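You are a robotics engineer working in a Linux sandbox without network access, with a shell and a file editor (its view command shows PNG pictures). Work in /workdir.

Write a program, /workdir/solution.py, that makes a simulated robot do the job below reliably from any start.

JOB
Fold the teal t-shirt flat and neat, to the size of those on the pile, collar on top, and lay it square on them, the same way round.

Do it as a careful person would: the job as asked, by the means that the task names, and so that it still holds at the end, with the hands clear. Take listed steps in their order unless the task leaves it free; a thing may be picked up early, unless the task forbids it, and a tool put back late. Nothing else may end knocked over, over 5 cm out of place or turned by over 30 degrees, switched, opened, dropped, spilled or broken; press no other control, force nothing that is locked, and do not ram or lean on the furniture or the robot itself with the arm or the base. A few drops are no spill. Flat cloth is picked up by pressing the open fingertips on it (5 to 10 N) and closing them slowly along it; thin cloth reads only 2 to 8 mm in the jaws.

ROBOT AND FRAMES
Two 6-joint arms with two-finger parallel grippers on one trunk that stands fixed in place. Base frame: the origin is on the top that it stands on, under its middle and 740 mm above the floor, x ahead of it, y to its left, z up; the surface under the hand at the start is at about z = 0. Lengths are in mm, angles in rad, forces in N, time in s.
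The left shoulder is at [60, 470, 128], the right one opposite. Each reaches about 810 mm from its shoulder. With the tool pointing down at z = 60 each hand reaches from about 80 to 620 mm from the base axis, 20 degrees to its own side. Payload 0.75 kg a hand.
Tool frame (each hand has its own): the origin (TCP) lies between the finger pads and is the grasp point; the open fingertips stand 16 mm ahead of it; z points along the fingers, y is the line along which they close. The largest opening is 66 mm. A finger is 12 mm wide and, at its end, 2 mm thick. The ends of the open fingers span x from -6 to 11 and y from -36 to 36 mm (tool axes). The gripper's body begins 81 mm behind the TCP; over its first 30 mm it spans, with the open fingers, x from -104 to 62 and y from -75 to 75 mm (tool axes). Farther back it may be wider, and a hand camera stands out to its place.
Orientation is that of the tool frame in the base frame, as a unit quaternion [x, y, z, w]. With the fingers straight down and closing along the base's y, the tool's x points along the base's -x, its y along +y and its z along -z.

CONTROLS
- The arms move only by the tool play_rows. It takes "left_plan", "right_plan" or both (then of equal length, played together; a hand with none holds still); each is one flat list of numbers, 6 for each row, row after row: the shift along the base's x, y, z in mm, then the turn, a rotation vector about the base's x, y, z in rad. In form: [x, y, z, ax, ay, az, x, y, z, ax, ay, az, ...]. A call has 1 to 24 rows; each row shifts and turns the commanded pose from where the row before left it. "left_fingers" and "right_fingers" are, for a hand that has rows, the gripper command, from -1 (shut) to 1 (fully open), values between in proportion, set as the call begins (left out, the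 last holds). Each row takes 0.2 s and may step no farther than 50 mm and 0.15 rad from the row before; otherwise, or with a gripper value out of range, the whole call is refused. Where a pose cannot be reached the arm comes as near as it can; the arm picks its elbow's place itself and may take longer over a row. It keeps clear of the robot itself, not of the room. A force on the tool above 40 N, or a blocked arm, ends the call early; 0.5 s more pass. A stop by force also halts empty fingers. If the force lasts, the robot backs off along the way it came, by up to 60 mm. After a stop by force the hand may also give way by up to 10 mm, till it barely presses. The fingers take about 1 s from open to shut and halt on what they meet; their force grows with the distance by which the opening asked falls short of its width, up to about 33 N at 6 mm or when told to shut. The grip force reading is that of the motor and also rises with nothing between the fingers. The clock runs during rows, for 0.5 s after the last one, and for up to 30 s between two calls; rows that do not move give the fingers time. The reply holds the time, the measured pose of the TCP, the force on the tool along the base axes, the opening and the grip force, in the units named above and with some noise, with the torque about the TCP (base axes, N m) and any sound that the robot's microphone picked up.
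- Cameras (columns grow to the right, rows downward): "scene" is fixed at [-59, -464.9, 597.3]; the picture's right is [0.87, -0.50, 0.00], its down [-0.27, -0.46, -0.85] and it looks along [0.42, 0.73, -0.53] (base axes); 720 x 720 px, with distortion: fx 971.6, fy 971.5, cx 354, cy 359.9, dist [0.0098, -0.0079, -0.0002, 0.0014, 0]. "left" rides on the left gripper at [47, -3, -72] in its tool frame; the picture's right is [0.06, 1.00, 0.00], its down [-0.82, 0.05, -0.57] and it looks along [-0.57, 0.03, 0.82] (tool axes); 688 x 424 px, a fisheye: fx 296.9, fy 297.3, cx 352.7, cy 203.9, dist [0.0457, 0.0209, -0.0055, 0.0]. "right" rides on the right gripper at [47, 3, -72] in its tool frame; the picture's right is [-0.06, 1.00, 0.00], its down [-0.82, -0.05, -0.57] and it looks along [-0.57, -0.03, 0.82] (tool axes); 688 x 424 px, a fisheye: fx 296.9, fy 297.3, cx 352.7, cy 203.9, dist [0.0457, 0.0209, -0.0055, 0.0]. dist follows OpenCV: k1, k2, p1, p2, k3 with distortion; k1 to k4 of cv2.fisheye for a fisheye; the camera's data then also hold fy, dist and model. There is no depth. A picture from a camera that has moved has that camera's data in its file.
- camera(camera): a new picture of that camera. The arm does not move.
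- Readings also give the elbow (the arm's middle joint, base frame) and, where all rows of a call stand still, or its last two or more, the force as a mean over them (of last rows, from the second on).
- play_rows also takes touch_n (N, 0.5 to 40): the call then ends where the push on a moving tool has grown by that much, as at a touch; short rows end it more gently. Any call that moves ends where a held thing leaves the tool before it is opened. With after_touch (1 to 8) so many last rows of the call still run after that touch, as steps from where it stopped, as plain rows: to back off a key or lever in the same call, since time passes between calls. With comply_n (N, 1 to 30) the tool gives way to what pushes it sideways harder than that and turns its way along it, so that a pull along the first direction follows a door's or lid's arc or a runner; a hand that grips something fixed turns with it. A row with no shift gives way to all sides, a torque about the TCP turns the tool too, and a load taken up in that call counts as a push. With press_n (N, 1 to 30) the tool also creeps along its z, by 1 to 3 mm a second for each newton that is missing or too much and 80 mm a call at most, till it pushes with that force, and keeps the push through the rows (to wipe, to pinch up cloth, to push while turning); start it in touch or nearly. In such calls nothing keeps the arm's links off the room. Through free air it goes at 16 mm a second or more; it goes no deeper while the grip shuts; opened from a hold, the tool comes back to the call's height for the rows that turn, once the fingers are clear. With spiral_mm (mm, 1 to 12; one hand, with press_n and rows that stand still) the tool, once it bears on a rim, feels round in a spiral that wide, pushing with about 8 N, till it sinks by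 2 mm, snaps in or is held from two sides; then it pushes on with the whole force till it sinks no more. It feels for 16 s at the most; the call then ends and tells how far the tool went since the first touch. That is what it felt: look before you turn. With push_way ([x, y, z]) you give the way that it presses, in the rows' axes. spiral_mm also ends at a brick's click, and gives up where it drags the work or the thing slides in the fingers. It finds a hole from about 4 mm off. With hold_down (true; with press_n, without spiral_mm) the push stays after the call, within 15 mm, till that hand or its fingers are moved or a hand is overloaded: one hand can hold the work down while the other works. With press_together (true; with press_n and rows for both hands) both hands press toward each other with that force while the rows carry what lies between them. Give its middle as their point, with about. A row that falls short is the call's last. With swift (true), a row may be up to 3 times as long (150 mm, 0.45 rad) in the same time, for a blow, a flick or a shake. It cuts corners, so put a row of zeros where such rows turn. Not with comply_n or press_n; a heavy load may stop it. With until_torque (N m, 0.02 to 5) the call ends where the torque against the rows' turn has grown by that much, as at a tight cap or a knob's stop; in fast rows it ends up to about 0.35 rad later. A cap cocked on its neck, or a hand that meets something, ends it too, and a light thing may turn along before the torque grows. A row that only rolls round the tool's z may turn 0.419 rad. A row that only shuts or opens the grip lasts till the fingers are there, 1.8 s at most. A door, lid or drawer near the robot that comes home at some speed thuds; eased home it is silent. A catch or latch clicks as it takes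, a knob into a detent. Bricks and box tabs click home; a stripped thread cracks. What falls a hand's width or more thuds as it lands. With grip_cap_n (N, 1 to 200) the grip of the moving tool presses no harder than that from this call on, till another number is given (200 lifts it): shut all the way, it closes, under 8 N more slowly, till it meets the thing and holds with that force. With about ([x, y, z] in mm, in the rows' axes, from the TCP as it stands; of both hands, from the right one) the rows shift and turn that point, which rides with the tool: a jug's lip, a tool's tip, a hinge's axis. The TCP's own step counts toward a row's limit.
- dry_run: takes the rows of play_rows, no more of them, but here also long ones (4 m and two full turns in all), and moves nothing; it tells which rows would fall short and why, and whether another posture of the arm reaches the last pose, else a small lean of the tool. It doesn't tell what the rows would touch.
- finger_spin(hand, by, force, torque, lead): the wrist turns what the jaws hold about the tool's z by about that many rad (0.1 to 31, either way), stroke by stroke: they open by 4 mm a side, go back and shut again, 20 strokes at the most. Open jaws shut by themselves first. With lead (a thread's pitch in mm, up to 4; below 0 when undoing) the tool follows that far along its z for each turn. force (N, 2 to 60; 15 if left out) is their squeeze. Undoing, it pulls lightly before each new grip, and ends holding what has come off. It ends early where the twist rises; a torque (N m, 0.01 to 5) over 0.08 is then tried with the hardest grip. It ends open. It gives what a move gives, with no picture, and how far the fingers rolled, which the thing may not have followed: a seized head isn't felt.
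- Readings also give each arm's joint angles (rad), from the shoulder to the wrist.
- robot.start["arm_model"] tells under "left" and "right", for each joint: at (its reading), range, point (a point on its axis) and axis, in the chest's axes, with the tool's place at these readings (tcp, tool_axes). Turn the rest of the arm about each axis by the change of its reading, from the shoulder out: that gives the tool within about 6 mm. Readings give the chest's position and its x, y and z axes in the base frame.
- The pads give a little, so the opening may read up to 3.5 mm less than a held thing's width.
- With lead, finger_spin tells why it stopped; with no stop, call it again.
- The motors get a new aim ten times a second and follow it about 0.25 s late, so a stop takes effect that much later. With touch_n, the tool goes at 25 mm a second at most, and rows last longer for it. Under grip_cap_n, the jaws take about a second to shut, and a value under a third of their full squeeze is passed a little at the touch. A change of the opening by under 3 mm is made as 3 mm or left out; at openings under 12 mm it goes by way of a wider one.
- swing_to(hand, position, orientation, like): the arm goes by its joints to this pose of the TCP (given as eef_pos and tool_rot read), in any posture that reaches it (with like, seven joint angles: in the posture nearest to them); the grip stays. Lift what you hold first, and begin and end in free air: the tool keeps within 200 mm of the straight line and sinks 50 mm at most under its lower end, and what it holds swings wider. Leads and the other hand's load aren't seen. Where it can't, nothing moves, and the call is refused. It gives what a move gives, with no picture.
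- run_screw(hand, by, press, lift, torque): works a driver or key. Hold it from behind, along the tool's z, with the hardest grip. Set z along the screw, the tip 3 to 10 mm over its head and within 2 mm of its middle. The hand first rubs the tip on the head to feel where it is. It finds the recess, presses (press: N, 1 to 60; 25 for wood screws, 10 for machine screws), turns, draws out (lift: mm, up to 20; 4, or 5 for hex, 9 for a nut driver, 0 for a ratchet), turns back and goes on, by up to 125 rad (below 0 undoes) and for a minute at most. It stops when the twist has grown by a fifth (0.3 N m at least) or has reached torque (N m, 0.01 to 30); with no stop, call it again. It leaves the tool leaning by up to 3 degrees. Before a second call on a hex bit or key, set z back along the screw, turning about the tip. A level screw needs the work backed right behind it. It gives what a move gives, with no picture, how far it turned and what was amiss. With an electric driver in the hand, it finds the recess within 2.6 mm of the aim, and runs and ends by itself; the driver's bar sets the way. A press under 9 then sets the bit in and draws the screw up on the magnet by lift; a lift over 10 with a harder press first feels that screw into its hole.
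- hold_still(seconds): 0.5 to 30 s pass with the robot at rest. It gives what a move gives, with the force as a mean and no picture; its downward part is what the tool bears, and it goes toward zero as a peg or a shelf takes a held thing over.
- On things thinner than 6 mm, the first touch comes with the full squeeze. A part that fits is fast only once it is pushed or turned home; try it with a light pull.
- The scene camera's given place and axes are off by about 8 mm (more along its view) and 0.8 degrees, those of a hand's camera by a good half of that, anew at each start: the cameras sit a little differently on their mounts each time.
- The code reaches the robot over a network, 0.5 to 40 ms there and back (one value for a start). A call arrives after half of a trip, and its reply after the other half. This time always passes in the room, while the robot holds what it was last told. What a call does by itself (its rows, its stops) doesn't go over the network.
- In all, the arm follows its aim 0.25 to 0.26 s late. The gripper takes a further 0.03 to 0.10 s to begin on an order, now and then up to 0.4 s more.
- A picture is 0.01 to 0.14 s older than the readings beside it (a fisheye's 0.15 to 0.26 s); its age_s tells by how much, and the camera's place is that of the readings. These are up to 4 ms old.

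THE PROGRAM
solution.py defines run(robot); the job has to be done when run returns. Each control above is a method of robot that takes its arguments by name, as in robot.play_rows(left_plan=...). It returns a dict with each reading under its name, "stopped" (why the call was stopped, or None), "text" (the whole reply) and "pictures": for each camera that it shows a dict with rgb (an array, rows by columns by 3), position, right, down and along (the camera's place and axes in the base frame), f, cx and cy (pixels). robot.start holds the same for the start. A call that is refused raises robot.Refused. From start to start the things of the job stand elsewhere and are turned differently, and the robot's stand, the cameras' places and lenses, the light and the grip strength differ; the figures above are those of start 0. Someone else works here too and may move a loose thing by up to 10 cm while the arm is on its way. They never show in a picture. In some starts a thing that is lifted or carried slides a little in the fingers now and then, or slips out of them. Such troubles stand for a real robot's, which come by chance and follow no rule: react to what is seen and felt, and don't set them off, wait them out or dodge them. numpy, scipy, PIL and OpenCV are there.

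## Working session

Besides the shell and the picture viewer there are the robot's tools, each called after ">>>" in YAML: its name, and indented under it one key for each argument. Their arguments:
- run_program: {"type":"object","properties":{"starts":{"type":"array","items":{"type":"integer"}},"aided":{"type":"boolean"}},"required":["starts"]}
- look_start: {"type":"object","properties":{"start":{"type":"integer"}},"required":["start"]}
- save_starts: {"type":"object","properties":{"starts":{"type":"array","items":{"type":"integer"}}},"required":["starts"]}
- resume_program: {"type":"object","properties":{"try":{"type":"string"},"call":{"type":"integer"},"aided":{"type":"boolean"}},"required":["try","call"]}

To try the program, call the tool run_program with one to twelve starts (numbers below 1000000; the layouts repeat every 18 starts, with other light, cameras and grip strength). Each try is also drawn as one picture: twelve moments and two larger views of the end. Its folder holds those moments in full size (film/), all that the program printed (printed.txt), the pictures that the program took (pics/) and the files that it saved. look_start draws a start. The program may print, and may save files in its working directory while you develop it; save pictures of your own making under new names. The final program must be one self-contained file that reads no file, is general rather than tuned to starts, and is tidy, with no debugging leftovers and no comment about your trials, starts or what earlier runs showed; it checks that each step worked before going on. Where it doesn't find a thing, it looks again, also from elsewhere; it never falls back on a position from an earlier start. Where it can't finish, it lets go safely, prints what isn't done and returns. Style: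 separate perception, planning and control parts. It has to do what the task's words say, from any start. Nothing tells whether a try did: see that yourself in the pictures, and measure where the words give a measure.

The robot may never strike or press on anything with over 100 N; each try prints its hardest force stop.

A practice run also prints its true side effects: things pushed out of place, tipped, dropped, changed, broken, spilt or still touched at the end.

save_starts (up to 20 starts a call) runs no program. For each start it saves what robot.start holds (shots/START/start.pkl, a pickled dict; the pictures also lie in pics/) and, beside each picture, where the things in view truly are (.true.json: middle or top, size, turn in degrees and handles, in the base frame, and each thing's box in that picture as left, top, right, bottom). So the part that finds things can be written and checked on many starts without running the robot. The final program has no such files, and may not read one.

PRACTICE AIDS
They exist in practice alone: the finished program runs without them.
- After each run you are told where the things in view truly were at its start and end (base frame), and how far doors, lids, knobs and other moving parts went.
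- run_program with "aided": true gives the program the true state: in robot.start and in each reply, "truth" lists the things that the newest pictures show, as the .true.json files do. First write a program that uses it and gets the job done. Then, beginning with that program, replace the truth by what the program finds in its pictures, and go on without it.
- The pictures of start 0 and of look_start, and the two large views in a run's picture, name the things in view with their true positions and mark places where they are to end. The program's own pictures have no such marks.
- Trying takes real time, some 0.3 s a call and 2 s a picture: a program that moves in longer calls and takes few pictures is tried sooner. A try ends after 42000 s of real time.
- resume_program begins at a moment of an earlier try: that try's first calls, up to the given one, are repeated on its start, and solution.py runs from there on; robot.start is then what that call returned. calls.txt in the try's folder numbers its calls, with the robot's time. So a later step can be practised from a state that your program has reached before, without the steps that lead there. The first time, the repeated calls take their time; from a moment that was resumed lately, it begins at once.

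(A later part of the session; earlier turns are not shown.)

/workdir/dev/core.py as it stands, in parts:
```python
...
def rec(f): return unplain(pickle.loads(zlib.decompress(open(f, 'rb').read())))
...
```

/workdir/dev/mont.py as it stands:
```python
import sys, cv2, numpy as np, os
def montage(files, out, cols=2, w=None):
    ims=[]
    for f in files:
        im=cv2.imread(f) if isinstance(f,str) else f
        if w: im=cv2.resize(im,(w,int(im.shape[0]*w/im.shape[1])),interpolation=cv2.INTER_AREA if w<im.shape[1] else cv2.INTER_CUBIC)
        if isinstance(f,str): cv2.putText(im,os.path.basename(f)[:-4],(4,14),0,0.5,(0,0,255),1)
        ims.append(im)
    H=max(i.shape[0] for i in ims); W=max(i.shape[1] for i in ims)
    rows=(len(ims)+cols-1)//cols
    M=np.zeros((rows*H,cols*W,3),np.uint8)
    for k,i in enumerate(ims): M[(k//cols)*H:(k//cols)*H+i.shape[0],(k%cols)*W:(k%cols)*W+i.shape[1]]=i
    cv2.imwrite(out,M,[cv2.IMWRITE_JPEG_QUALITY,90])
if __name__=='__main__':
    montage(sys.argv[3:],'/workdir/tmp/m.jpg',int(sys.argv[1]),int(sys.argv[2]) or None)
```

```bash
cd /workdir/dev; cat core.py fake2.py ed.py t11.py t25.py t6.py; ls ../runs | tail -14; ls ../runs/012_start560906
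```

```text
import glob, pickle, time, sys, os
for _f in sorted(glob.glob('/workdir/dev/src/[0-4]*.py')): exec(compile(open(_f).read(), _f, 'exec'))
sys.path.insert(0,'/workdir/dev')
from mont import montage
np.set_printoptions(suppress=True,precision=1,linewidth=170)
def show(m, pts=(), mask=None, text=''):
    T=m.rgb[...,::-1].copy()
    if mask is not False: cv2.drawContours(T,cv2.findContours((m.cloth if mask is None else mask).astype(np.uint8),cv2.RETR_LIST,cv2.CHAIN_APPROX_NONE)[0],-1,(0,255,255),1)
    for p,c in pts:
        i=-m.chart.frame.local(p)/m.chart.cell; cv2.circle(T,(int(round(i[1])),int(round(i[0]))),3,c,1)
    cv2.putText(T,text,(3,T.shape[0]-6),0,.5,(0,0,255),1)
    return T
import zlib
def unplain(o):
    if isinstance(o, tuple) and len(o) == 2 and isinstance(o[0], str):
        if o[0] == 'Rot': return Rot.from_quat(o[1])
        cls = globals()[o[0]]
        return cls(**{k: unplain(v) for k, v in o[1].items() if k in cls.__dataclass_fields__})
    if isinstance(o, dict): return {k: unplain(v) for k, v in o.items()}
    if isinstance(o, list): return [unplain(v) for v in o]
    return o
def rec(f): return unplain(pickle.loads(zlib.decompress(open(f, 'rb').read())))
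def own(d):
    for t in d['truth'] or []:
        if 'own_corners' in t: return t
def survey_map(d, chart=None, hide=True):
    return draw_map(d['data'][0], d['mounts'], chart or TABLE_CHART, d['room'].table + 5, d['room'] if hide else None)
import json
def layout(n):
    th={}
    for c in ['scene','left','right']:
        for t in json.load(open(f'/workdir/shots/{n}/pics/000_{c}.true.json'))['things']: th[(t['name'],tuple(t['centre']))]=t
    p=max([t for t in th.values() if 'folded' in t['name']],key=lambda t:t['top_z']); c=np.array(p['corners'])[:,:2]; cs=c[np.argsort(c[:,0])]; d=cs[2]+cs[3]-cs[0]-cs[1]
    f=Frame(c.mean(0),heading(d)); f=Frame(f.point(7),f.angle)
    return Room(p['top_z']-60,Frame(np.array([580.,0]),0.),Pile(f,213,176,p['top_z']-3))
def plain(o):
    if isinstance(o, Rot): return ('Rot', o.as_quat())
    if hasattr(o, '__dataclass_fields__'): return (type(o).__name__, {k: plain(getattr(o, k)) for k in o.__dataclass_fields__})
    if isinstance(o, dict): return {k: plain(v) for k, v in o.items()}
    if isinstance(o, (list, tuple)): return [plain(v) for v in o]
    return o
# rendered kinematic stand-in: python3 fake2.py START [stages]; shirt drawings follow the releases
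import pickle, json, numpy as np, sys, os, importlib.util, cv2, math, shutil, time
from scipy.spatial.transform import Rotation as Rot
exec(open('/workdir/dev/lib0.py').read())
TEAL=(62,145,138)
def assets():
    f='/workdir/tmp/assets.pkl'
    if os.path.exists(f): return pickle.load(open(f,'rb'))
    def rect(s,name,z,c,ang):
        files,v,*_=pickle.load(open(f'/workdir/runs/006_start{s}/ba.pkl','rb')); k=[j for j,f in enumerate(files) if f.endswith(name+'.pkl')][0]
        pic=pickle.load(open(f'/workdir/runs/006_start{s}/c_{name}.pkl','rb'))['pic']; R=Rot.from_rotvec(v[k,:3],degrees=True)
        pic=dict(pic,position=pic['position']+v[k,3:],**{a:R.apply(pic[a]) for a in ('right','down','along')})
        A,B=np.meshgrid(np.arange(-200,200.),np.arange(-200,200.),indexing='ij'); t=math.radians(ang)
        P=np.stack([c[0]+A*math.cos(t)-B*math.sin(t),c[1]+A*math.sin(t)+B*math.cos(t),A*0+z],-1); uv=project(pic,P).astype(np.float32)
        im=cv2.remap(pic['rgb'],uv[...,0],uv[...,1],1); g=im.astype(float); m=((g[...,1]-g[...,0])/(g[...,1]+g[...,0]+15)>.2)
        from scipy import ndimage
        m=ndimage.binary_fill_holes(ndimage.binary_closing(m,iterations=2)); l,_=ndimage.label(m); return im,l==l[200,200]
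    pile=rect(5,'right_11',49,(214,-157),37.5); m=np.zeros((400,400),np.uint8)
    cv2.fillPoly(m,[np.array([(200+b,200+a) for a,b in [(-107,-85),(-107,85),(85,90),(107,52),(97,0),(107,-52),(85,-90)]])],1)
    im=pile[0].copy(); im[~pile[1]]=np.median(im[pile[1]],0)
    a=dict(pile=(im,m>0),heap=rect(5,'left_00',10,(225,177),48)); pickle.dump(a,open(f,'wb')); return a
AS=assets()
def drawing(poly,chest=None):
    im=np.zeros((800,800,3),np.uint8); im[:]=np.median(AS['pile'][0][AS['pile'][1]],0); m=np.zeros((800,800),np.uint8)
    if chest is not None: o=int(chest)+200; im[o+100:o+300,300:500]=AS['pile'][0][100:300,100:300]
    cv2.fillPoly(m,[np.array([(400+b,400+a) for a,b in poly],np.int32)],1); return im,m>0
def sym(half): return half+[(a,-b) for a,b in half[::-1]]
FLAT=sym([(200,0),(210,52),(175,125),(95,240),(15,200),(45,155),(-210,155)])
STRIP=sym([(200,0),(210,52),(190,90),(-210,90)])
SHAPES=dict(A=drawing(sym([(150,225),(100,225),(95,155),(-150,155)])),flat=drawing(FLAT,103),back=drawing(FLAT),strip=drawing(STRIP,103),backstrip=drawing(STRIP),
    side=drawing([(200,0),(210,52),(175,125),(95,240),(15,200),(45,155),(-210,155),(-210,-90),(190,-90),(210,-52)]),
    side2=drawing([(a,-b) for a,b in [(200,0),(210,52),(175,125),(95,240),(15,200),(45,155),(-210,155),(-210,-90),(190,-90),(210,-52)]]),
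    packet=AS['pile'],backpacket=drawing(sym([(97,0),(107,52),(85,90),(-107,90)])),heap=AS['heap'])
class Fake:
    class Refused(Exception): pass
    def __init__(s, n, script):
        s.start=pickle.load(open(f'/workdir/shots/{n}/start.pkl','rb')); th={}
        for c in ['scene','left','right']:
            for t in json.load(open(f'/workdir/shots/{n}/pics/000_{c}.true.json'))['things']: th[(t['name'],tuple(t['centre']))]=t
        s.start['truth']=s.truth=list(th.values()); s.st=dict(s.start); s.script=list(script); s.log=[]
        t=[t for t in s.truth if 'own_corners' in t][0]; c=np.array(t['own_corners']); d=c[3]-c[2]
        s.shirt=('heap',t['centre'][:2],math.degrees(math.atan2(d[1],d[0]))-90,4)
        p=max([t for t in s.truth if 'folded' in t['name']],key=lambda t:t['top_z']); c=np.array(p['corners'])[:,:2]; c=c[np.argsort(c[:,0])]; d=c[2]+c[3]-c[0]-c[1]
        s.pile=('pile',p['centre'][:2],math.degrees(math.atan2(d[1],d[0])),56)
        s.cam={}; s.shut=False; rng=np.random.default_rng(0)
        s.table=np.clip(np.array([190,180,160])+cv2.GaussianBlur(rng.normal(0,40,(900,900)),(0,0),3)[...,None],0,255).astype(np.uint8); s.table[(WALL+400)//2:]=(100,112,130)
        for h in HANDS:
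            p=s.start['pictures'][h]; R=Rot.from_quat(s.st[h+'_tool_rot']); r,c=np.indices((424,688)); x=(c-p['cx'])/p['f']; y=(r-p['cy'])/p['fy']; rr=np.hypot(x,y)+1e-9
            T=np.linspace(0,1.5,500); th=np.interp(rr,T*np.polyval(np.r_[p['dist'][::-1],1],T**2),T)
            ray=np.stack([np.sin(th)*x/rr,np.sin(th)*y/rr,np.cos(th)],-1); ax=R.inv().apply(np.array([p[k] for k in ('right','down','along')]))
            m=(np.hypot(c-352,r-204)>345).astype(np.uint8)
            for o in (-1,1):
                uv=project(p,np.array(s.st[h+'_eef_pos'])+R.apply([6,33.5*o,16])); cv2.fillPoly(m,[(np.array([[0,0],[-4,28],[55,300],[400,300],[400,60],[145,56]])*[o,1]+uv).astype(np.int32)],1)
            s.cam[h]=(R.inv().apply(p['position']-np.array(s.st[h+'_eef_pos'])),ax,ray@ax,m>0,p)
    def tips(s): return {h:np.array(s.st[h+'_eef_pos'])+Rot.from_quat(s.st[h+'_tool_rot']).apply([0,0,16]) for h in HANDS}
    def play_rows(s, **k):
        s.st=dict(s.st); n=0; hs=[h for h in HANDS if h+'_plan' in k]
        for h in HANDS:
            if h in hs:
                r=np.reshape(k[h+'_plan'],(-1,6)); n=len(r); assert 0<n<=24
                assert np.linalg.norm(r[:,:3],axis=1).max()<=50 and np.linalg.norm(r[:,3:],axis=1).max()<=.15, (np.linalg.norm(r[:,:3],axis=1).max(), np.linalg.norm(r[:,3:],axis=1).max())
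                R=Rot.from_quat(s.st[h+'_tool_rot']); p=np.array(s.st[h+'_eef_pos'])
                for v in r:
                    R=Rot.from_rotvec(v[3:])*R; p=p+v[:3]; q=ik(h,p,R)
                    if h=='right' and -470+305.9*math.sin(q[1])*math.sin(q[0])<-500: s.st['elbow reach']=f'{p.round()} {-470+305.9*math.sin(q[1])*math.sin(q[0]):.0f}'
                    if q[6]>603 or q[4]>2.2 or abs(q[5])>3.05: s.st[h+' hand out of reach']=f'{p.round()} {q.round(2)}'
                if 'press_n' in k: p[2]=1-R.apply([0,0,16])[2]
                s.st[h+'_eef_pos']=list(p); s.st[h+'_tool_rot']=list(R.as_quat())
                if h+'_fingers' in k: assert abs(k[h+'_fingers'])<=1; s.st[h+'_finger_gap']=max(3,33*(k[h+'_fingers']+1))
            else: assert h+'_fingers' not in k
        shut=any(s.st[h+'_finger_gap']<4 for h in HANDS)
        if s.shut and not shut and s.script: s.shirt=s.script.pop(0)(s,s.tips())
        s.shut=shut; s.st['t']=round(s.st['t']+.2*n+.5,1); out=s.st; s.st={k:v for k,v in s.st.items() if 'reach' not in k}
        return out
    def hold_still(s,seconds): return s.st
    def camera(s, camera):
        if camera=='scene': return dict(pictures=s.start['pictures'],truth=s.truth)
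        off,ax,ray,mask,p=s.cam[camera]; R=Rot.from_quat(s.st[camera+'_tool_rot']); pos=np.array(s.st[camera+'_eef_pos'])+R.apply(off); d=ray@R.as_matrix().T
        hit=lambda z:(pos[:2]+d[...,:2]*((z-pos[2])/np.minimum(d[...,2:],-1e-3))).clip(-5e3,5e3).astype(np.float32)
        P=hit(0); im=cv2.remap(s.table,(P[...,1]+900)/2,(P[...,0]+400)/2,1,borderMode=cv2.BORDER_REPLICATE)
        for name,c,ang,z in sorted((s.shirt,s.pile),key=lambda t:t[3]):
            tex,m=AS['pile'] if name=='pile' else SHAPES[name]; t=math.radians(ang); P=hit(z)-np.float32(c); o=len(tex)//2
            a=np.float32(P[...,0]*math.cos(t)+P[...,1]*math.sin(t)+o); b=np.float32(-P[...,0]*math.sin(t)+P[...,1]*math.cos(t)+o)
            w=cv2.remap(m.astype(np.float32),b,a,1)[...,None]; im=(im*(1-w)+w*cv2.remap(tex,b,a,1)).astype(np.uint8)
        im[mask]=45; A=R.apply(ax)
        return dict(pictures={camera:dict(p,rgb=im,position=pos,right=A[0],down=A[1],along=A[2])},truth=s.truth)
WALL=int(os.environ.get('WALL',580))
mid=lambda t:(t['left'][:2]+t['right'][:2])/2
SCRIPT=[lambda s,t:('A',mid(t)-[110,0],0,4),lambda s,t:('flat',mid(t)+205*dirn(t),ang(t),4),
  lambda s,t:('strip',mid(t)-88*dirn(t)+10*np.array([-dirn(t)[1],dirn(t)[0]]),ang(t)+90,4),lambda s,t:('packet',mid(t)+94*dirn(t),ang(t),75)]
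ang=lambda t:math.degrees(math.atan2(*(t['left']-t['right'])[1::-1]))-90
dirn=lambda t:np.array([math.cos(math.radians(ang(t))),math.sin(math.radians(ang(t)))])
if __name__=='__main__':
    if os.path.exists('/workdir/dev/script.py'): exec(open('/workdir/dev/script.py').read())
    for n in sys.argv[1:]:
        d=f'/workdir/tmp/fake{n}'; shutil.rmtree(d,ignore_errors=True); os.makedirs(d); os.chdir(d)
        spec=importlib.util.spec_from_file_location('sol','/workdir/solution.py'); m=importlib.util.module_from_spec(spec); sys.modules['sol']=m; spec.loader.exec_module(m)
        f=Fake(n,SCRIPT); t=time.time(); m.run(f); print(n,'t',f.st['t'],'cpu',round(time.time()-t))
def sub(p,*pairs):
    p='/workdir/dev/'+p; s=open(p).read()
    for a,b in pairs:
        assert a in s,(p,a)
        s=s.replace(a,b)
    open(p,'w').write(s)
def between(p,a,b,new):
    p='/workdir/dev/'+p; s=open(p).read(); i=s.index(a); j=s.index(b,i) if b else len(s)
    open(p,'w').write(s[:i]+new+s[j:])
exec(open('/workdir/dev/core.py').read())
run=sys.argv[1]; ims=[]
for f in sorted(glob.glob(f'/workdir/runs/{run}_start*/*Z_pile.pkl'),key=lambda f:(int(f.split('start')[1].split('/')[0]),f)):
    d=rec(f); p=d['room'].pile; s=f.split('start')[1].split('/')[0]
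    m=draw_map(d['data'][0],d['mounts'],Chart.around(p.frame,320,320,1.0),p.top+18)
    im=show(m,[],False,s); c=im.shape[0]//2
    cv2.rectangle(im,(int(c-p.width/2),int(c-p.length/2)),(int(c+p.width/2),int(c+p.length/2)),(0,0,255),1); ims.append(im)
    t=own(d)
    if t:
        q=max([t for t in d['truth'] if 'folded' in t['name']],key=lambda t:t['top_z']); c=np.array(q['corners'])[:,:2]; cs=c[np.argsort(c[:,0])]
        F=Frame(c.mean(0),heading(cs[2]+cs[3]-cs[0]-cs[1])); L=F.local(t['corners']); L=L[np.argsort(np.arctan2(L[:,1],L[:,0]))]
        print(s,'corners',L.round().astype(int).tolist(),'neck',F.local(t['neck']).round(),'hem',F.local(t['own_corners'][:2]).round().astype(int).tolist(),'thick',t['top_z']-q['top_z'],'| est',F.local(p.frame.origin).round(),round(p.frame.angle-F.angle))
montage(ims,'/workdir/tmp/m.jpg',min(len(ims),3) if len(ims)<7 else 4,400)
exec(open('/workdir/dev/core.py').read())
run=sys.argv[1]; ims=[]
for s in sys.argv[2:] or sorted([f.split('start')[1] for f in glob.glob(f'/workdir/runs/{run}_start*')],key=int):
    im=cv2.imread(sorted(glob.glob(f'/workdir/runs/{run}_start{s}/film/*.png'))[-1]); m=blob(ndimage.binary_opening(tealness(im[...,::-1])>.22,iterations=3)); r,c=np.argwhere(m).mean(0).astype(int)
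    im=cv2.copyMakeBorder(im,200,200,200,200,0)[r+80:r+320,c+70:c+330]; im=cv2.resize(im,None,fx=1.8,fy=1.8,interpolation=cv2.INTER_CUBIC); cv2.putText(im,s,(4,20),0,.7,(0,0,255),2); ims.append(im)
montage(ims,'/workdir/tmp/m.jpg',4 if len(ims)>6 else 3,400)
exec(open('/workdir/dev/core.py').read())
run=sys.argv[1]; ims=[]
for s in sys.argv[2:]:
  for st in 'JK':
    fs=sorted(glob.glob(f'/workdir/runs/{run}_start{s}/*{st}_survey.pkl'))
    if not fs: continue
    d=rec(fs[0]); m=survey_map(d); sh=Shirt.on(m); ch,sc=find_chest(m,d['room'].pile)
    a,b=ch.local(sh.points).T
    row=' '.join(f"{b[abs(a-x)<2].max():.0f}/{b[abs(a-x)<2].min():.0f}" if (abs(a-x)<2).any() else '-' for x in (70,30,-30,-100,-200,-280))
    print(s,st,f'{sc:.2f} ang {ch.angle:.0f} a {a.min():.0f}..{a.max():.0f}',row)
011_start7
011_start9
012_start13887
012_start169303
012_start318394
012_start324364
012_start413711
012_start443147
012_start451281
012_start560906
012_start570296
012_start625280
012_start776676
012_start787209
001__first.pkl
002__pile.pkl
003_A_survey.pkl
004_A_aim.pkl
005_A_aim.pkl
006_A_closeup.pkl
007_B_survey.pkl
008_B_aim.pkl
009_B_aim.pkl
010_B_closeup.pkl
011_J_survey.pkl
012_J_aim.pkl
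013_J_aim.pkl
014_J_closeup.pkl
015_K_survey.pkl
016_K_aim.pkl
017_K_aim.pkl
018_K_closeup.pkl
018_K_scene217.1.jpg
019_P_scene249.5.jpg
019_P_scene256.9.jpg
019_Z_pile.pkl
019_Z_scene241.1.jpg
020_Z_pile.pkl
020_Z_scene267.1.jpg
calls.txt
film
film.png
log.txt
moves.pkl
pics
printed.txt
solution.py
```

```bash
cd /workdir/dev; python3 t11.py 012; cat ../runs/012_start318394/log.txt | cut -c1-330
```

```text
13887 corners [[-89, -83], [105, -84], [118, 80], [-81, 86]] neck [120.   2.] hem [[122, 45], [85, -71]] thick 34.0 | est [13.  1.] 1
169303 corners [[-79, -72], [112, -82], [101, 92], [-77, 89]] neck [125.   3.] hem [[119, 21], [94, -49]] thick 35.0 | est [18. -0.] 0
169303 corners [[-79, -73], [112, -82], [102, 91], [-78, 90]] neck [124.   3.] hem [[119, 21], [94, -49]] thick 36.0 | est [17.  0.] 0
318394 corners [[-84, -73], [104, -75], [102, 100], [-86, 88]] neck [108.  14.] hem [[110, 59], [82, -52]] thick 44.0 | est [18.  1.] 0
324364 corners [[-84, -74], [102, -95], [93, 102], [-84, 91]] neck [109.   2.] hem [[91, 47], [102, -63]] thick 39.0 | est [16.  1.] 1
413711 corners [[-83, -68], [105, -95], [107, 96], [-82, 75]] neck [117.  10.] hem [[111, 76], [101, -45]] thick 39.0 | est [19.  2.] 1
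443147 corners [[-84, -75], [115, -72], [107, 87], [-86, 78]] neck [111.  12.] hem [[92, 21], [96, -51]] thick 45.0 | est [11.  3.] 0
443147 corners [[-90, -76], [115, -73], [107, 87], [-92, 79]] neck [112.  11.] hem [[92, 21], [96, -51]] thick 45.0 | est [11.  3.] 0
451281 corners [[-87, -76], [95, -112], [115, 76], [-72, 98]] neck [119.  -9.] hem [[99, 7], [83, -74]] thick 42.0 | est [19.  5.] 1
560906 corners [[-78, -77], [100, -88], [115, 98], [-86, 91]] neck [111.  38.] hem [[124, 61], [97, -47]] thick 43.0 | est [10.  5.] 1
560906 corners [[-80, -78], [100, -89], [89, 122], [-87, 92]] neck [112.  38.] hem [[125, 60], [97, -47]] thick 43.0 | est [10.  4.] 1
570296 corners [[-81, -80], [111, -97], [114, 91], [-69, 94]] neck [126.  -4.] hem [[115, 48], [107, -58]] thick 48.0 | est [11.  2.] 0
625280 corners [[-100, -85], [108, -101], [115, 78], [-83, 75]] neck [121.  -6.] hem [[111, 19], [85, -40]] thick 31.0 | est [16.  3.] 1
625280 corners [[-100, -86], [108, -101], [115, 78], [-84, 76]] neck [121.  -5.] hem [[111, 19], [85, -40]] thick 31.0 | est [16.  3.] 1
776676 corners [[-98, -71], [108, -87], [109, 83], [-70, 92]] neck [119. -14.] hem [[103, 29], [89, -67]] thick 39.0 | est [18.  2.] 1
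787209 corners [[-81, -78], [101, -90], [133, 57], [-74, 87]] neck [120. -12.] hem [[104, -15], [75, -74]] thick 43.0 | est [23.  3.] 1
variant 10 [285.0, 160.0] {'half': 87, 'inset': 6, 'open': (42, 50), 'zig': 36, 'press': 7} {'apart': 70, 'open': 66, 'fold': 9, 'pleat': 26, 'press': 9, 'stretch': 2, 'lean': {'left': 44, 'right': 4}}
 first t=13.8 w=25
 pile t=25.8 w=52
0.0 Frame(origin=array([599.1,  68.3]), angle=np.float64(6.5)) Frame(origin=array([ 143.9, -212.9]), angle=np.float64(24.172250800708202)) 213.43044006866225 177.91502814583194 45.58013953499744
A survey t=35.8 w=68 open=0.25 top=62.0 own=[[251, 159, -6], [254, 134, -6], [339, 87, -6], [168, 179, -7]] neck=[274.0, 206.0, -6.0]
A plan t=35.8 w=75 sleeves cost 255 end [array([490., 355.,  35.]), array([490., -95.,  35.])]
A aim t=47.2 w=83 left shift=[-3. -1.] differs=0.013
A aim t=47.2 w=84 right shift=[ 2. -2.] differs=0.040
A pressed t=51.3 w=117 | l [174 166   0] e=[-0.7  2.  -5.9] yaw=-170 tilt=[0 0] g=43.1 F=[ 0 -1  3] | r [352  75   0] e=[-1.   1.6 -2.3] yaw=10 tilt=[18  4] g=43.1 F=[1 3 3]
A shut t=55.1 w=172 | l [174 166   0] e=[ 0.1  1.3 -8. ] yaw=-170 tilt=[0 0] g=3.6 F=[0 0 9] | r [352  75   0] e=[-0.1  4.5 -4. ] yaw=10 tilt=[18  4] g=4.2 F=[-1 -1  8]
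A lifted t=56.2 w=190 | l [174 166   0] e=[ 1.2  0.7 18.6] yaw=-170 tilt=[0 1] g=3.4 F=[ 0  0 -4] | r [352  75   0] e=[ 0.6  5.2 36. ] yaw=10 tilt=[18  3] g=4.2 F=[ -5 -11  -1]
A closeup t=56.2 w=193
A at t=60.3 w=247 | l [220 357 368] e=[-3.4 -5.4  3.6] yaw=-171 tilt=[ -1 -26] g=3.6 F=[ 2 -6  3] | r [220 -97 372] e=[ 0.5  1.7 -5.1] yaw=11 tilt=[8 8] g=4.2 F=[-1  4 -4]
A at t=64.7 w=310 | l [490 357  33] e=[-2.4 -4.5  0.7] yaw=-170 tilt=[8 0] g=3.6 F=[ 0 -2  2] | r [490 -97  37] e=[-3.7  8.7 -1.5] yaw=10 tilt=[8 1] g=3.9 F=[-2  1  2]
A at t=65.8 w=327 | l [490 357  33] e=[-2.5 -2.1 -4.2] yaw=-170 tilt=[8 0] g=3.6 F=[-6 -3  0] | r [490 -97  37] e=[-2.8  4.2 -2. ] yaw=10 tilt=[8 0] g=3.9 F=[-5 -2 -1]
B survey t=82.6 w=359 open=0.66 top=27.0 own=[[312, 249, -6], [258, 11, -6], [478, -123, -7], [537, 342, 1]] neck=[424.0, 120.0, -6.0]
B plan t=82.6 w=364 hem cost 682 end [array([174., 289.,   1.]), array([104.,  26.,   1.])]
B aim t=94.5 w=372 left shift=[-6. -1.] differs=0.006
B aim t=94.5 w=373 right shift=[-4.  5.] differs=0.011
B pressed t=98.7 w=417 | l [304 269  -9] e=[ 0.1 -0.9  1.9] yaw=-147 tilt=[0 0] g=32.5 F=[-1  1 11] | r [237  18  -9] e=[0.7 2.  2.1] yaw=124 tilt=[0 1] g=32.8 F=[-1 -2 10]
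B shut t=100.8 w=451 | l [304 269  -9] e=[ 0.9 -2.4  2. ] yaw=-147 tilt=[1 0] g=2.5 F=[1 1 9] | r [237  18  -9] e=[3.9 1.1 2.4] yaw=123 tilt=[1 1] g=2.5 F=[ 1 -1  8]
B lifted t=102.0 w=465 | l [304 269  -9] e=[-0.3 -0.7 27.6] yaw=-147 tilt=[-1  1] g=2.5 F=[ 0  0 -4] | r [237  18  -9] e=[ 2.1  1.7 28.9] yaw=123 tilt=[ 0 -1] g=2.2 F=[ 0  0 -3]
B closeup t=102.0 w=467
B at t=106.8 w=507 | l [583 171 431] e=[-2.2 -1.3 -5. ] yaw=-150 tilt=[ 56 -24] g=2.5 F=[-8  5 -7] | r [517 -76 431] e=[-2.6  1.9 -0.3] yaw=121 tilt=[48 42] g=2.2 F=[2 1 3]
B at t=113.3 w=565 | l [187 277  26] e=[ 3.  -0.2  3. ] yaw=-150 tilt=[22  8] g=2.5 F=[ 0 -1  3] | r [121  30  26] e=[ 4.   0.1 -2.6] yaw=120 tilt=[-2 -8] g=2.2 F=[-1 -9  0]
B at t=114.7 w=577 | l [172 281   1] e=[ 0.2  1.3 -3.3] yaw=-150 tilt=[29  1] g=2.5 F=[ 1 -1  4] | r [106  34   1] e=[-1.4  0.4 -1.3] yaw=120 tilt=[-11 -15] g=2.2 F=[ -2 -11  -1]
J survey t=131.7 w=609 open=0.89 top=23.0 own=[[181, 258, -3], [103, 20, 2], [396, -101, -2], [429, 271, -7]] neck=[530.0, 107.0, -6.0]
J plan t=131.7 w=616 sides cost 587 end [array([514.,  45.,   8.]), array([117.,  11.,   8.])]
J aim t=145.7 w=625 left shift=[-2.  4.] differs=0.009
J aim t=145.7 w=626 right shift=[1. 1.] differs=0.008
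J pressed t=149.8 w=641 | l [491  30  -8] e=[-0.1 -1.4  0. ] yaw=-185 tilt=[15 -2] g=42.0 F=[ 2 -4  1] | r [112  61  -8] e=[1.3 1.1 1.8] yaw=-5 tilt=[0 1] g=50.4 F=[ 0  3 15]
J shut t=156.4 w=713 | l [491  30  -8] e=[ 2.9 -3.8 -1.6] yaw=-185 tilt=[16 -3] g=4.2 F=[-2  2  8] | r [112  61  -8] e=[1.4 1.  1.8] yaw=-5 tilt=[0 1] g=4.2 F=[-1 -4  9]
J lifted t=157.7 w=727 | l [491  30  -8] e=[ 4.8 -5.2 35.2] yaw=-185 tilt=[15 -2] g=3.9 F=[-7  8  0] | r [112  61  -8] e=[ 1.9  3.  31. ] yaw=-5 tilt=[ 0 -1] g=3.9 F=[ 0 -4 -2]
J closeup t=157.7 w=729
J at t=162.0 w=766 | l [515  22 352] e=[-1.3  3.5 -1.8] yaw=-175 tilt=[ 40 -40] g=3.6 F=[ 0 -1  3] | r [120 -12 356] e=[ 2.3  0.8 -3.7] yaw=5 tilt=[ 8 17] g=3.9 F=[ 0 -4 -6]
J at t=163.1 w=776 | l [514  30 316] e=[-0.7 -3.7 -2.7] yaw=-175 tilt=[ 32 -40] g=3.6 F=[-2  0  1] | r [120  -4 320] e=[ 0.1  1.9 -3.7] yaw=5 tilt=[ 0 15] g=3.9 F=[ 1 10  6]
J at t=165.9 w=800 | l [501 187 170] e=[ 1.9 -2.1 -1.4] yaw=-175 tilt=[7 0] g=3.6 F=[ 4 -3  2] | r [106 152 174] e=[ 1.8 -1.1  1.7] yaw=5 tilt=[ 0 25] g=3.9 F=[ -1 -11  -4]
J at t=168.4 w=827 | l [511  67  30] e=[-0.5  3.4  1.5] yaw=-175 tilt=[22  6] g=3.6 F=[-2  2  2] | r [116  33  34] e=[-2.8  0.4 -7.7] yaw=5 tilt=[-3 29] g=3.9 F=[ 2  7 -2]
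J at t=169.8 w=847 | l [513  45   6] e=[-0.5 -1.  -1.6] yaw=-175 tilt=[13 -2] g=3.6 F=[-10   9  -1] | r [118  11  10] e=[-0.5  1.3  1.7] yaw=5 tilt=[-3 30] g=3.9 F=[ 2  7 -2]
K survey t=186.9 w=885 open=0.5 top=20.0 own=[[124, 79, -6], [114, 33, -1], [421, 151, 1], [429, 38, -5]] neck=[529.0, 118.0, -6.0]
K plan t=186.9 w=892 stack cost 262 end [array([  55., -212.,   66.]), array([  85., -280.,   66.])]
K aim t=195.5 w=898 left shift=[13. -4.] differs=0.065
K aim t=195.5 w=899 right shift=[ 4. -3.] differs=0.023
K pressed t=199.9 w=944 | l [326 125 -11] e=[ 3.  -4.5 10.5] yaw=-84 tilt=[  6 -46] g=65.8 F=[-1  2 11] | r [324  57 -11] e=[-0.3  3.   4.8] yaw=-84 tilt=[0 7] g=65.5 F=[ 3  6 13]
K shut t=203.0 w=1022 | l [326 125 -11] e=[ 3.6 -5.  10.5] yaw=-84 tilt=[  6 -46] g=8.1 F=[ 0 -1 11] | r [324  57 -11] e=[-1.4  4.4  4.9] yaw=-84 tilt=[0 8] g=7.0 F=[ 4  7 12]
K lifted t=204.2 w=1048 | l [326 125 -11] e=[ 3.3 -4.  32.9] yaw=-84 tilt=[  4 -44] g=7.6 F=[ 0  0 -4] | r [324  57 -11] e=[ 0.1  7.1 44.6] yaw=-84 tilt=[-1  6] g=6.7 F=[ -5 -11  -2]
K closeup t=204.2 w=1051
K at t=210.4 w=1148 | l [ 258 -127  287] e=[-1.2  0.4  0.8] yaw=-67 tilt=[ 19 -40] g=7.6 F=[-2  9 -5] | r [ 284 -185  281] e=[-1.5  1.3 -2.7] yaw=-66 tilt=[-2  4] g=6.4 F=[3 6 2]
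K at t=211.7 w=1164 | l [ 251 -130  260] e=[ 2.7 -1.  -5.1] yaw=-66 tilt=[ 18 -39] g=7.6 F=[  4 -12   3] | r [ 277 -188  254] e=[ 1.  -1.8 -2. ] yaw=-66 tilt=[-2  3] g=6.4 F=[5 6 3]
K scene top=279.0 own=[[228, -117, 66], [254, -213, 70], [254, -114, 160], [271, -207, 150]] neck=[274.0, -150.0, 79.0]
K at t=213.3 w=1192 | l [ 210 -148  220] e=[-0.3 -0.1  1. ] yaw=-66 tilt=[ 18 -41] g=7.6 F=[ 2 -6  2] | r [ 236 -207  214] e=[-0.6 -0.2  1.4] yaw=-66 tilt=[-1  4] g=6.4 F=[3 5 2]
K at t=216.1 w=1277 | l [  86 -204   96] e=[ 1.3 -0.8  2.2] yaw=-65 tilt=[  3 -49] g=7.6 F=[1 0 1] | r [ 113 -262   91] e=[3.  0.3 1.9] yaw=-66 tilt=[-17  -4] g=6.4 F=[-1  1  3]
K at t=217.6 w=1336 | l [  57 -217   68] e=[ 2.3  0.8 -4.8] yaw=-66 tilt=[ -6 -48] g=7.6 F=[0 8 1] | r [  83 -275   63] e=[-0.4 -0.3 -2.2] yaw=-66 tilt=[-26  -4] g=6.4 F=[0 1 0]
Z pile t=230.9 w=1404
final [-2.3  3. ] -0.8996337843332824 213.38884158646613 183.51415423443467
Z scene top=96.0 own=[[205, -123, 60], [224, -236, 62], [134, -167, 63], [173, -253, 68]] neck=[221.0, -165.0, 57.0]
Z scene top=96.0 own=[[205, -123, 60], [224, -236, 62], [134, -167, 63], [173, -253, 68]] neck=[221.0, -165.0, 57.0]
```

View /workdir/tmp/m.jpg

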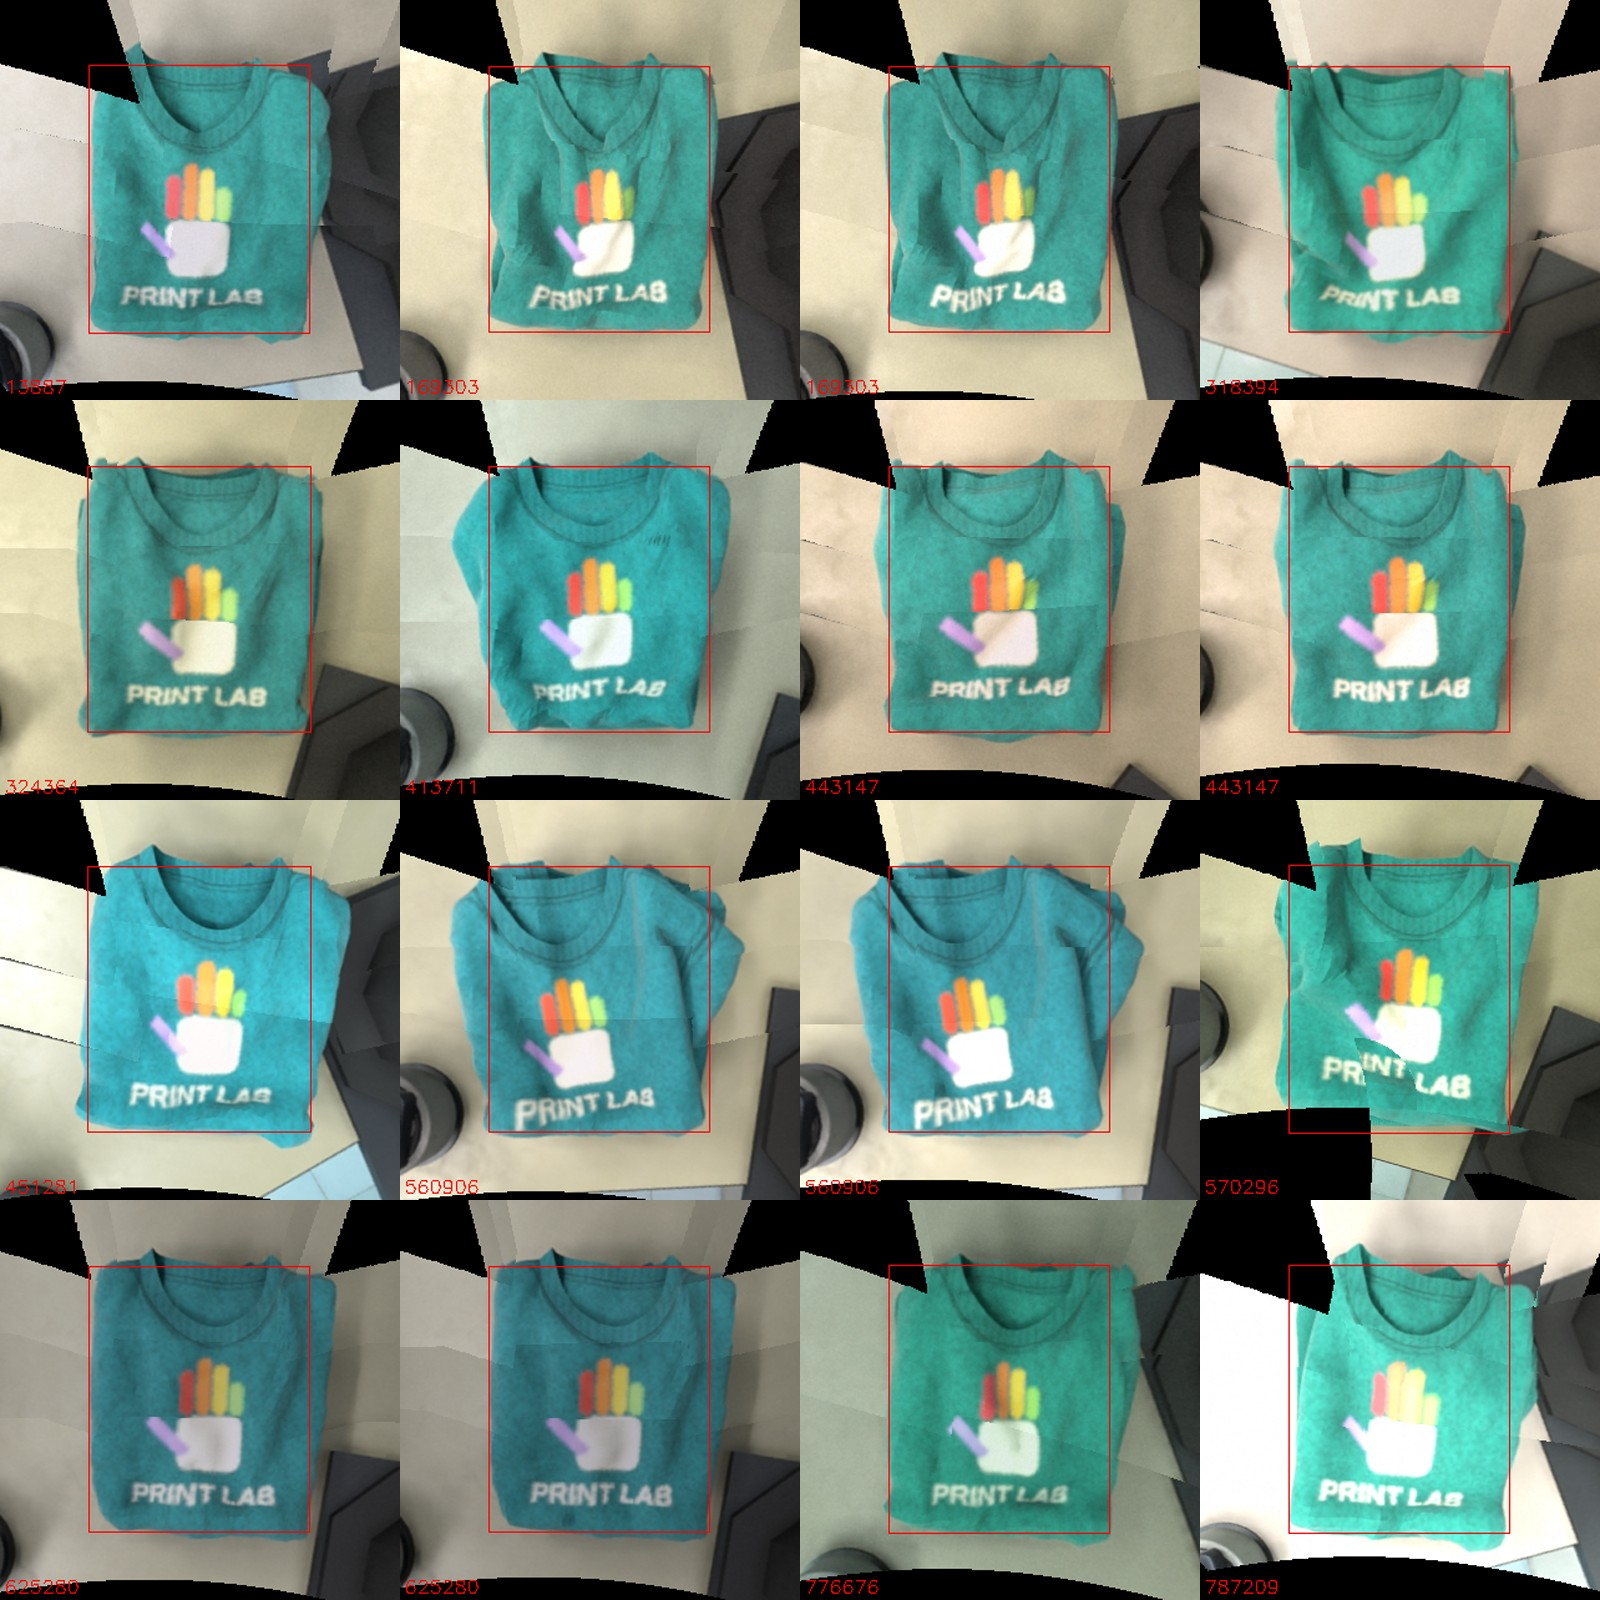

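```bash
cd /workdir/dev; cat ../runs/012_start318394/printed.txt; python3 - <<'E'
exec(open('/workdir/dev/core.py').read())
d=rec(glob.glob('/workdir/runs/012_start318394/*Z_pile.pkl')[0])
for t in d['truth']: print(t)
E
```

```text
{'name': 'teal t-shirt', 'centre': [127.0, -213.0, 63.0], 'corners': [[81.0, -322.0, 62.0], [254.0, -248.0, 88.0], [181.0, -89.0, 65.0], [14.0, -175.0, 69.0]], 'top_z': 96.0, 'own_corners': [[205.0, -123.0, 60.0], [224.0, -236.0, 62.0], [134.0, -167.0, 63.0], [173.0, -253.0, 68.0]], 'lies_open': 0.25, 'neck': [221.0, -165.0, 57.0]}
{'name': 'folded teal t-shirt', 'centre': [139.0, -215.0, 38.0], 'corners': [[63.0, -327.0, 36.0], [259.0, -266.0, 48.0], [185.0, -94.0, 48.0], [6.0, -198.0, 35.0]], 'top_z': 52.0}
{'name': 'folded teal t-shirt', 'centre': [147.0, -213.0, 19.0], 'corners': [[72.0, -326.0, 20.0], [267.0, -261.0, 27.0], [190.0, -91.0, 28.0], [13.0, -198.0, 16.0]], 'top_z': 32.0}
{'name': 'folded teal t-shirt', 'centre': [140.0, -210.0, 1.0], 'corners': [[61.0, -319.0, 3.0], [256.0, -264.0, -7.0], [188.0, -91.0, 10.0], [9.0, -189.0, 2.0]], 'top_z': 12.0}
```

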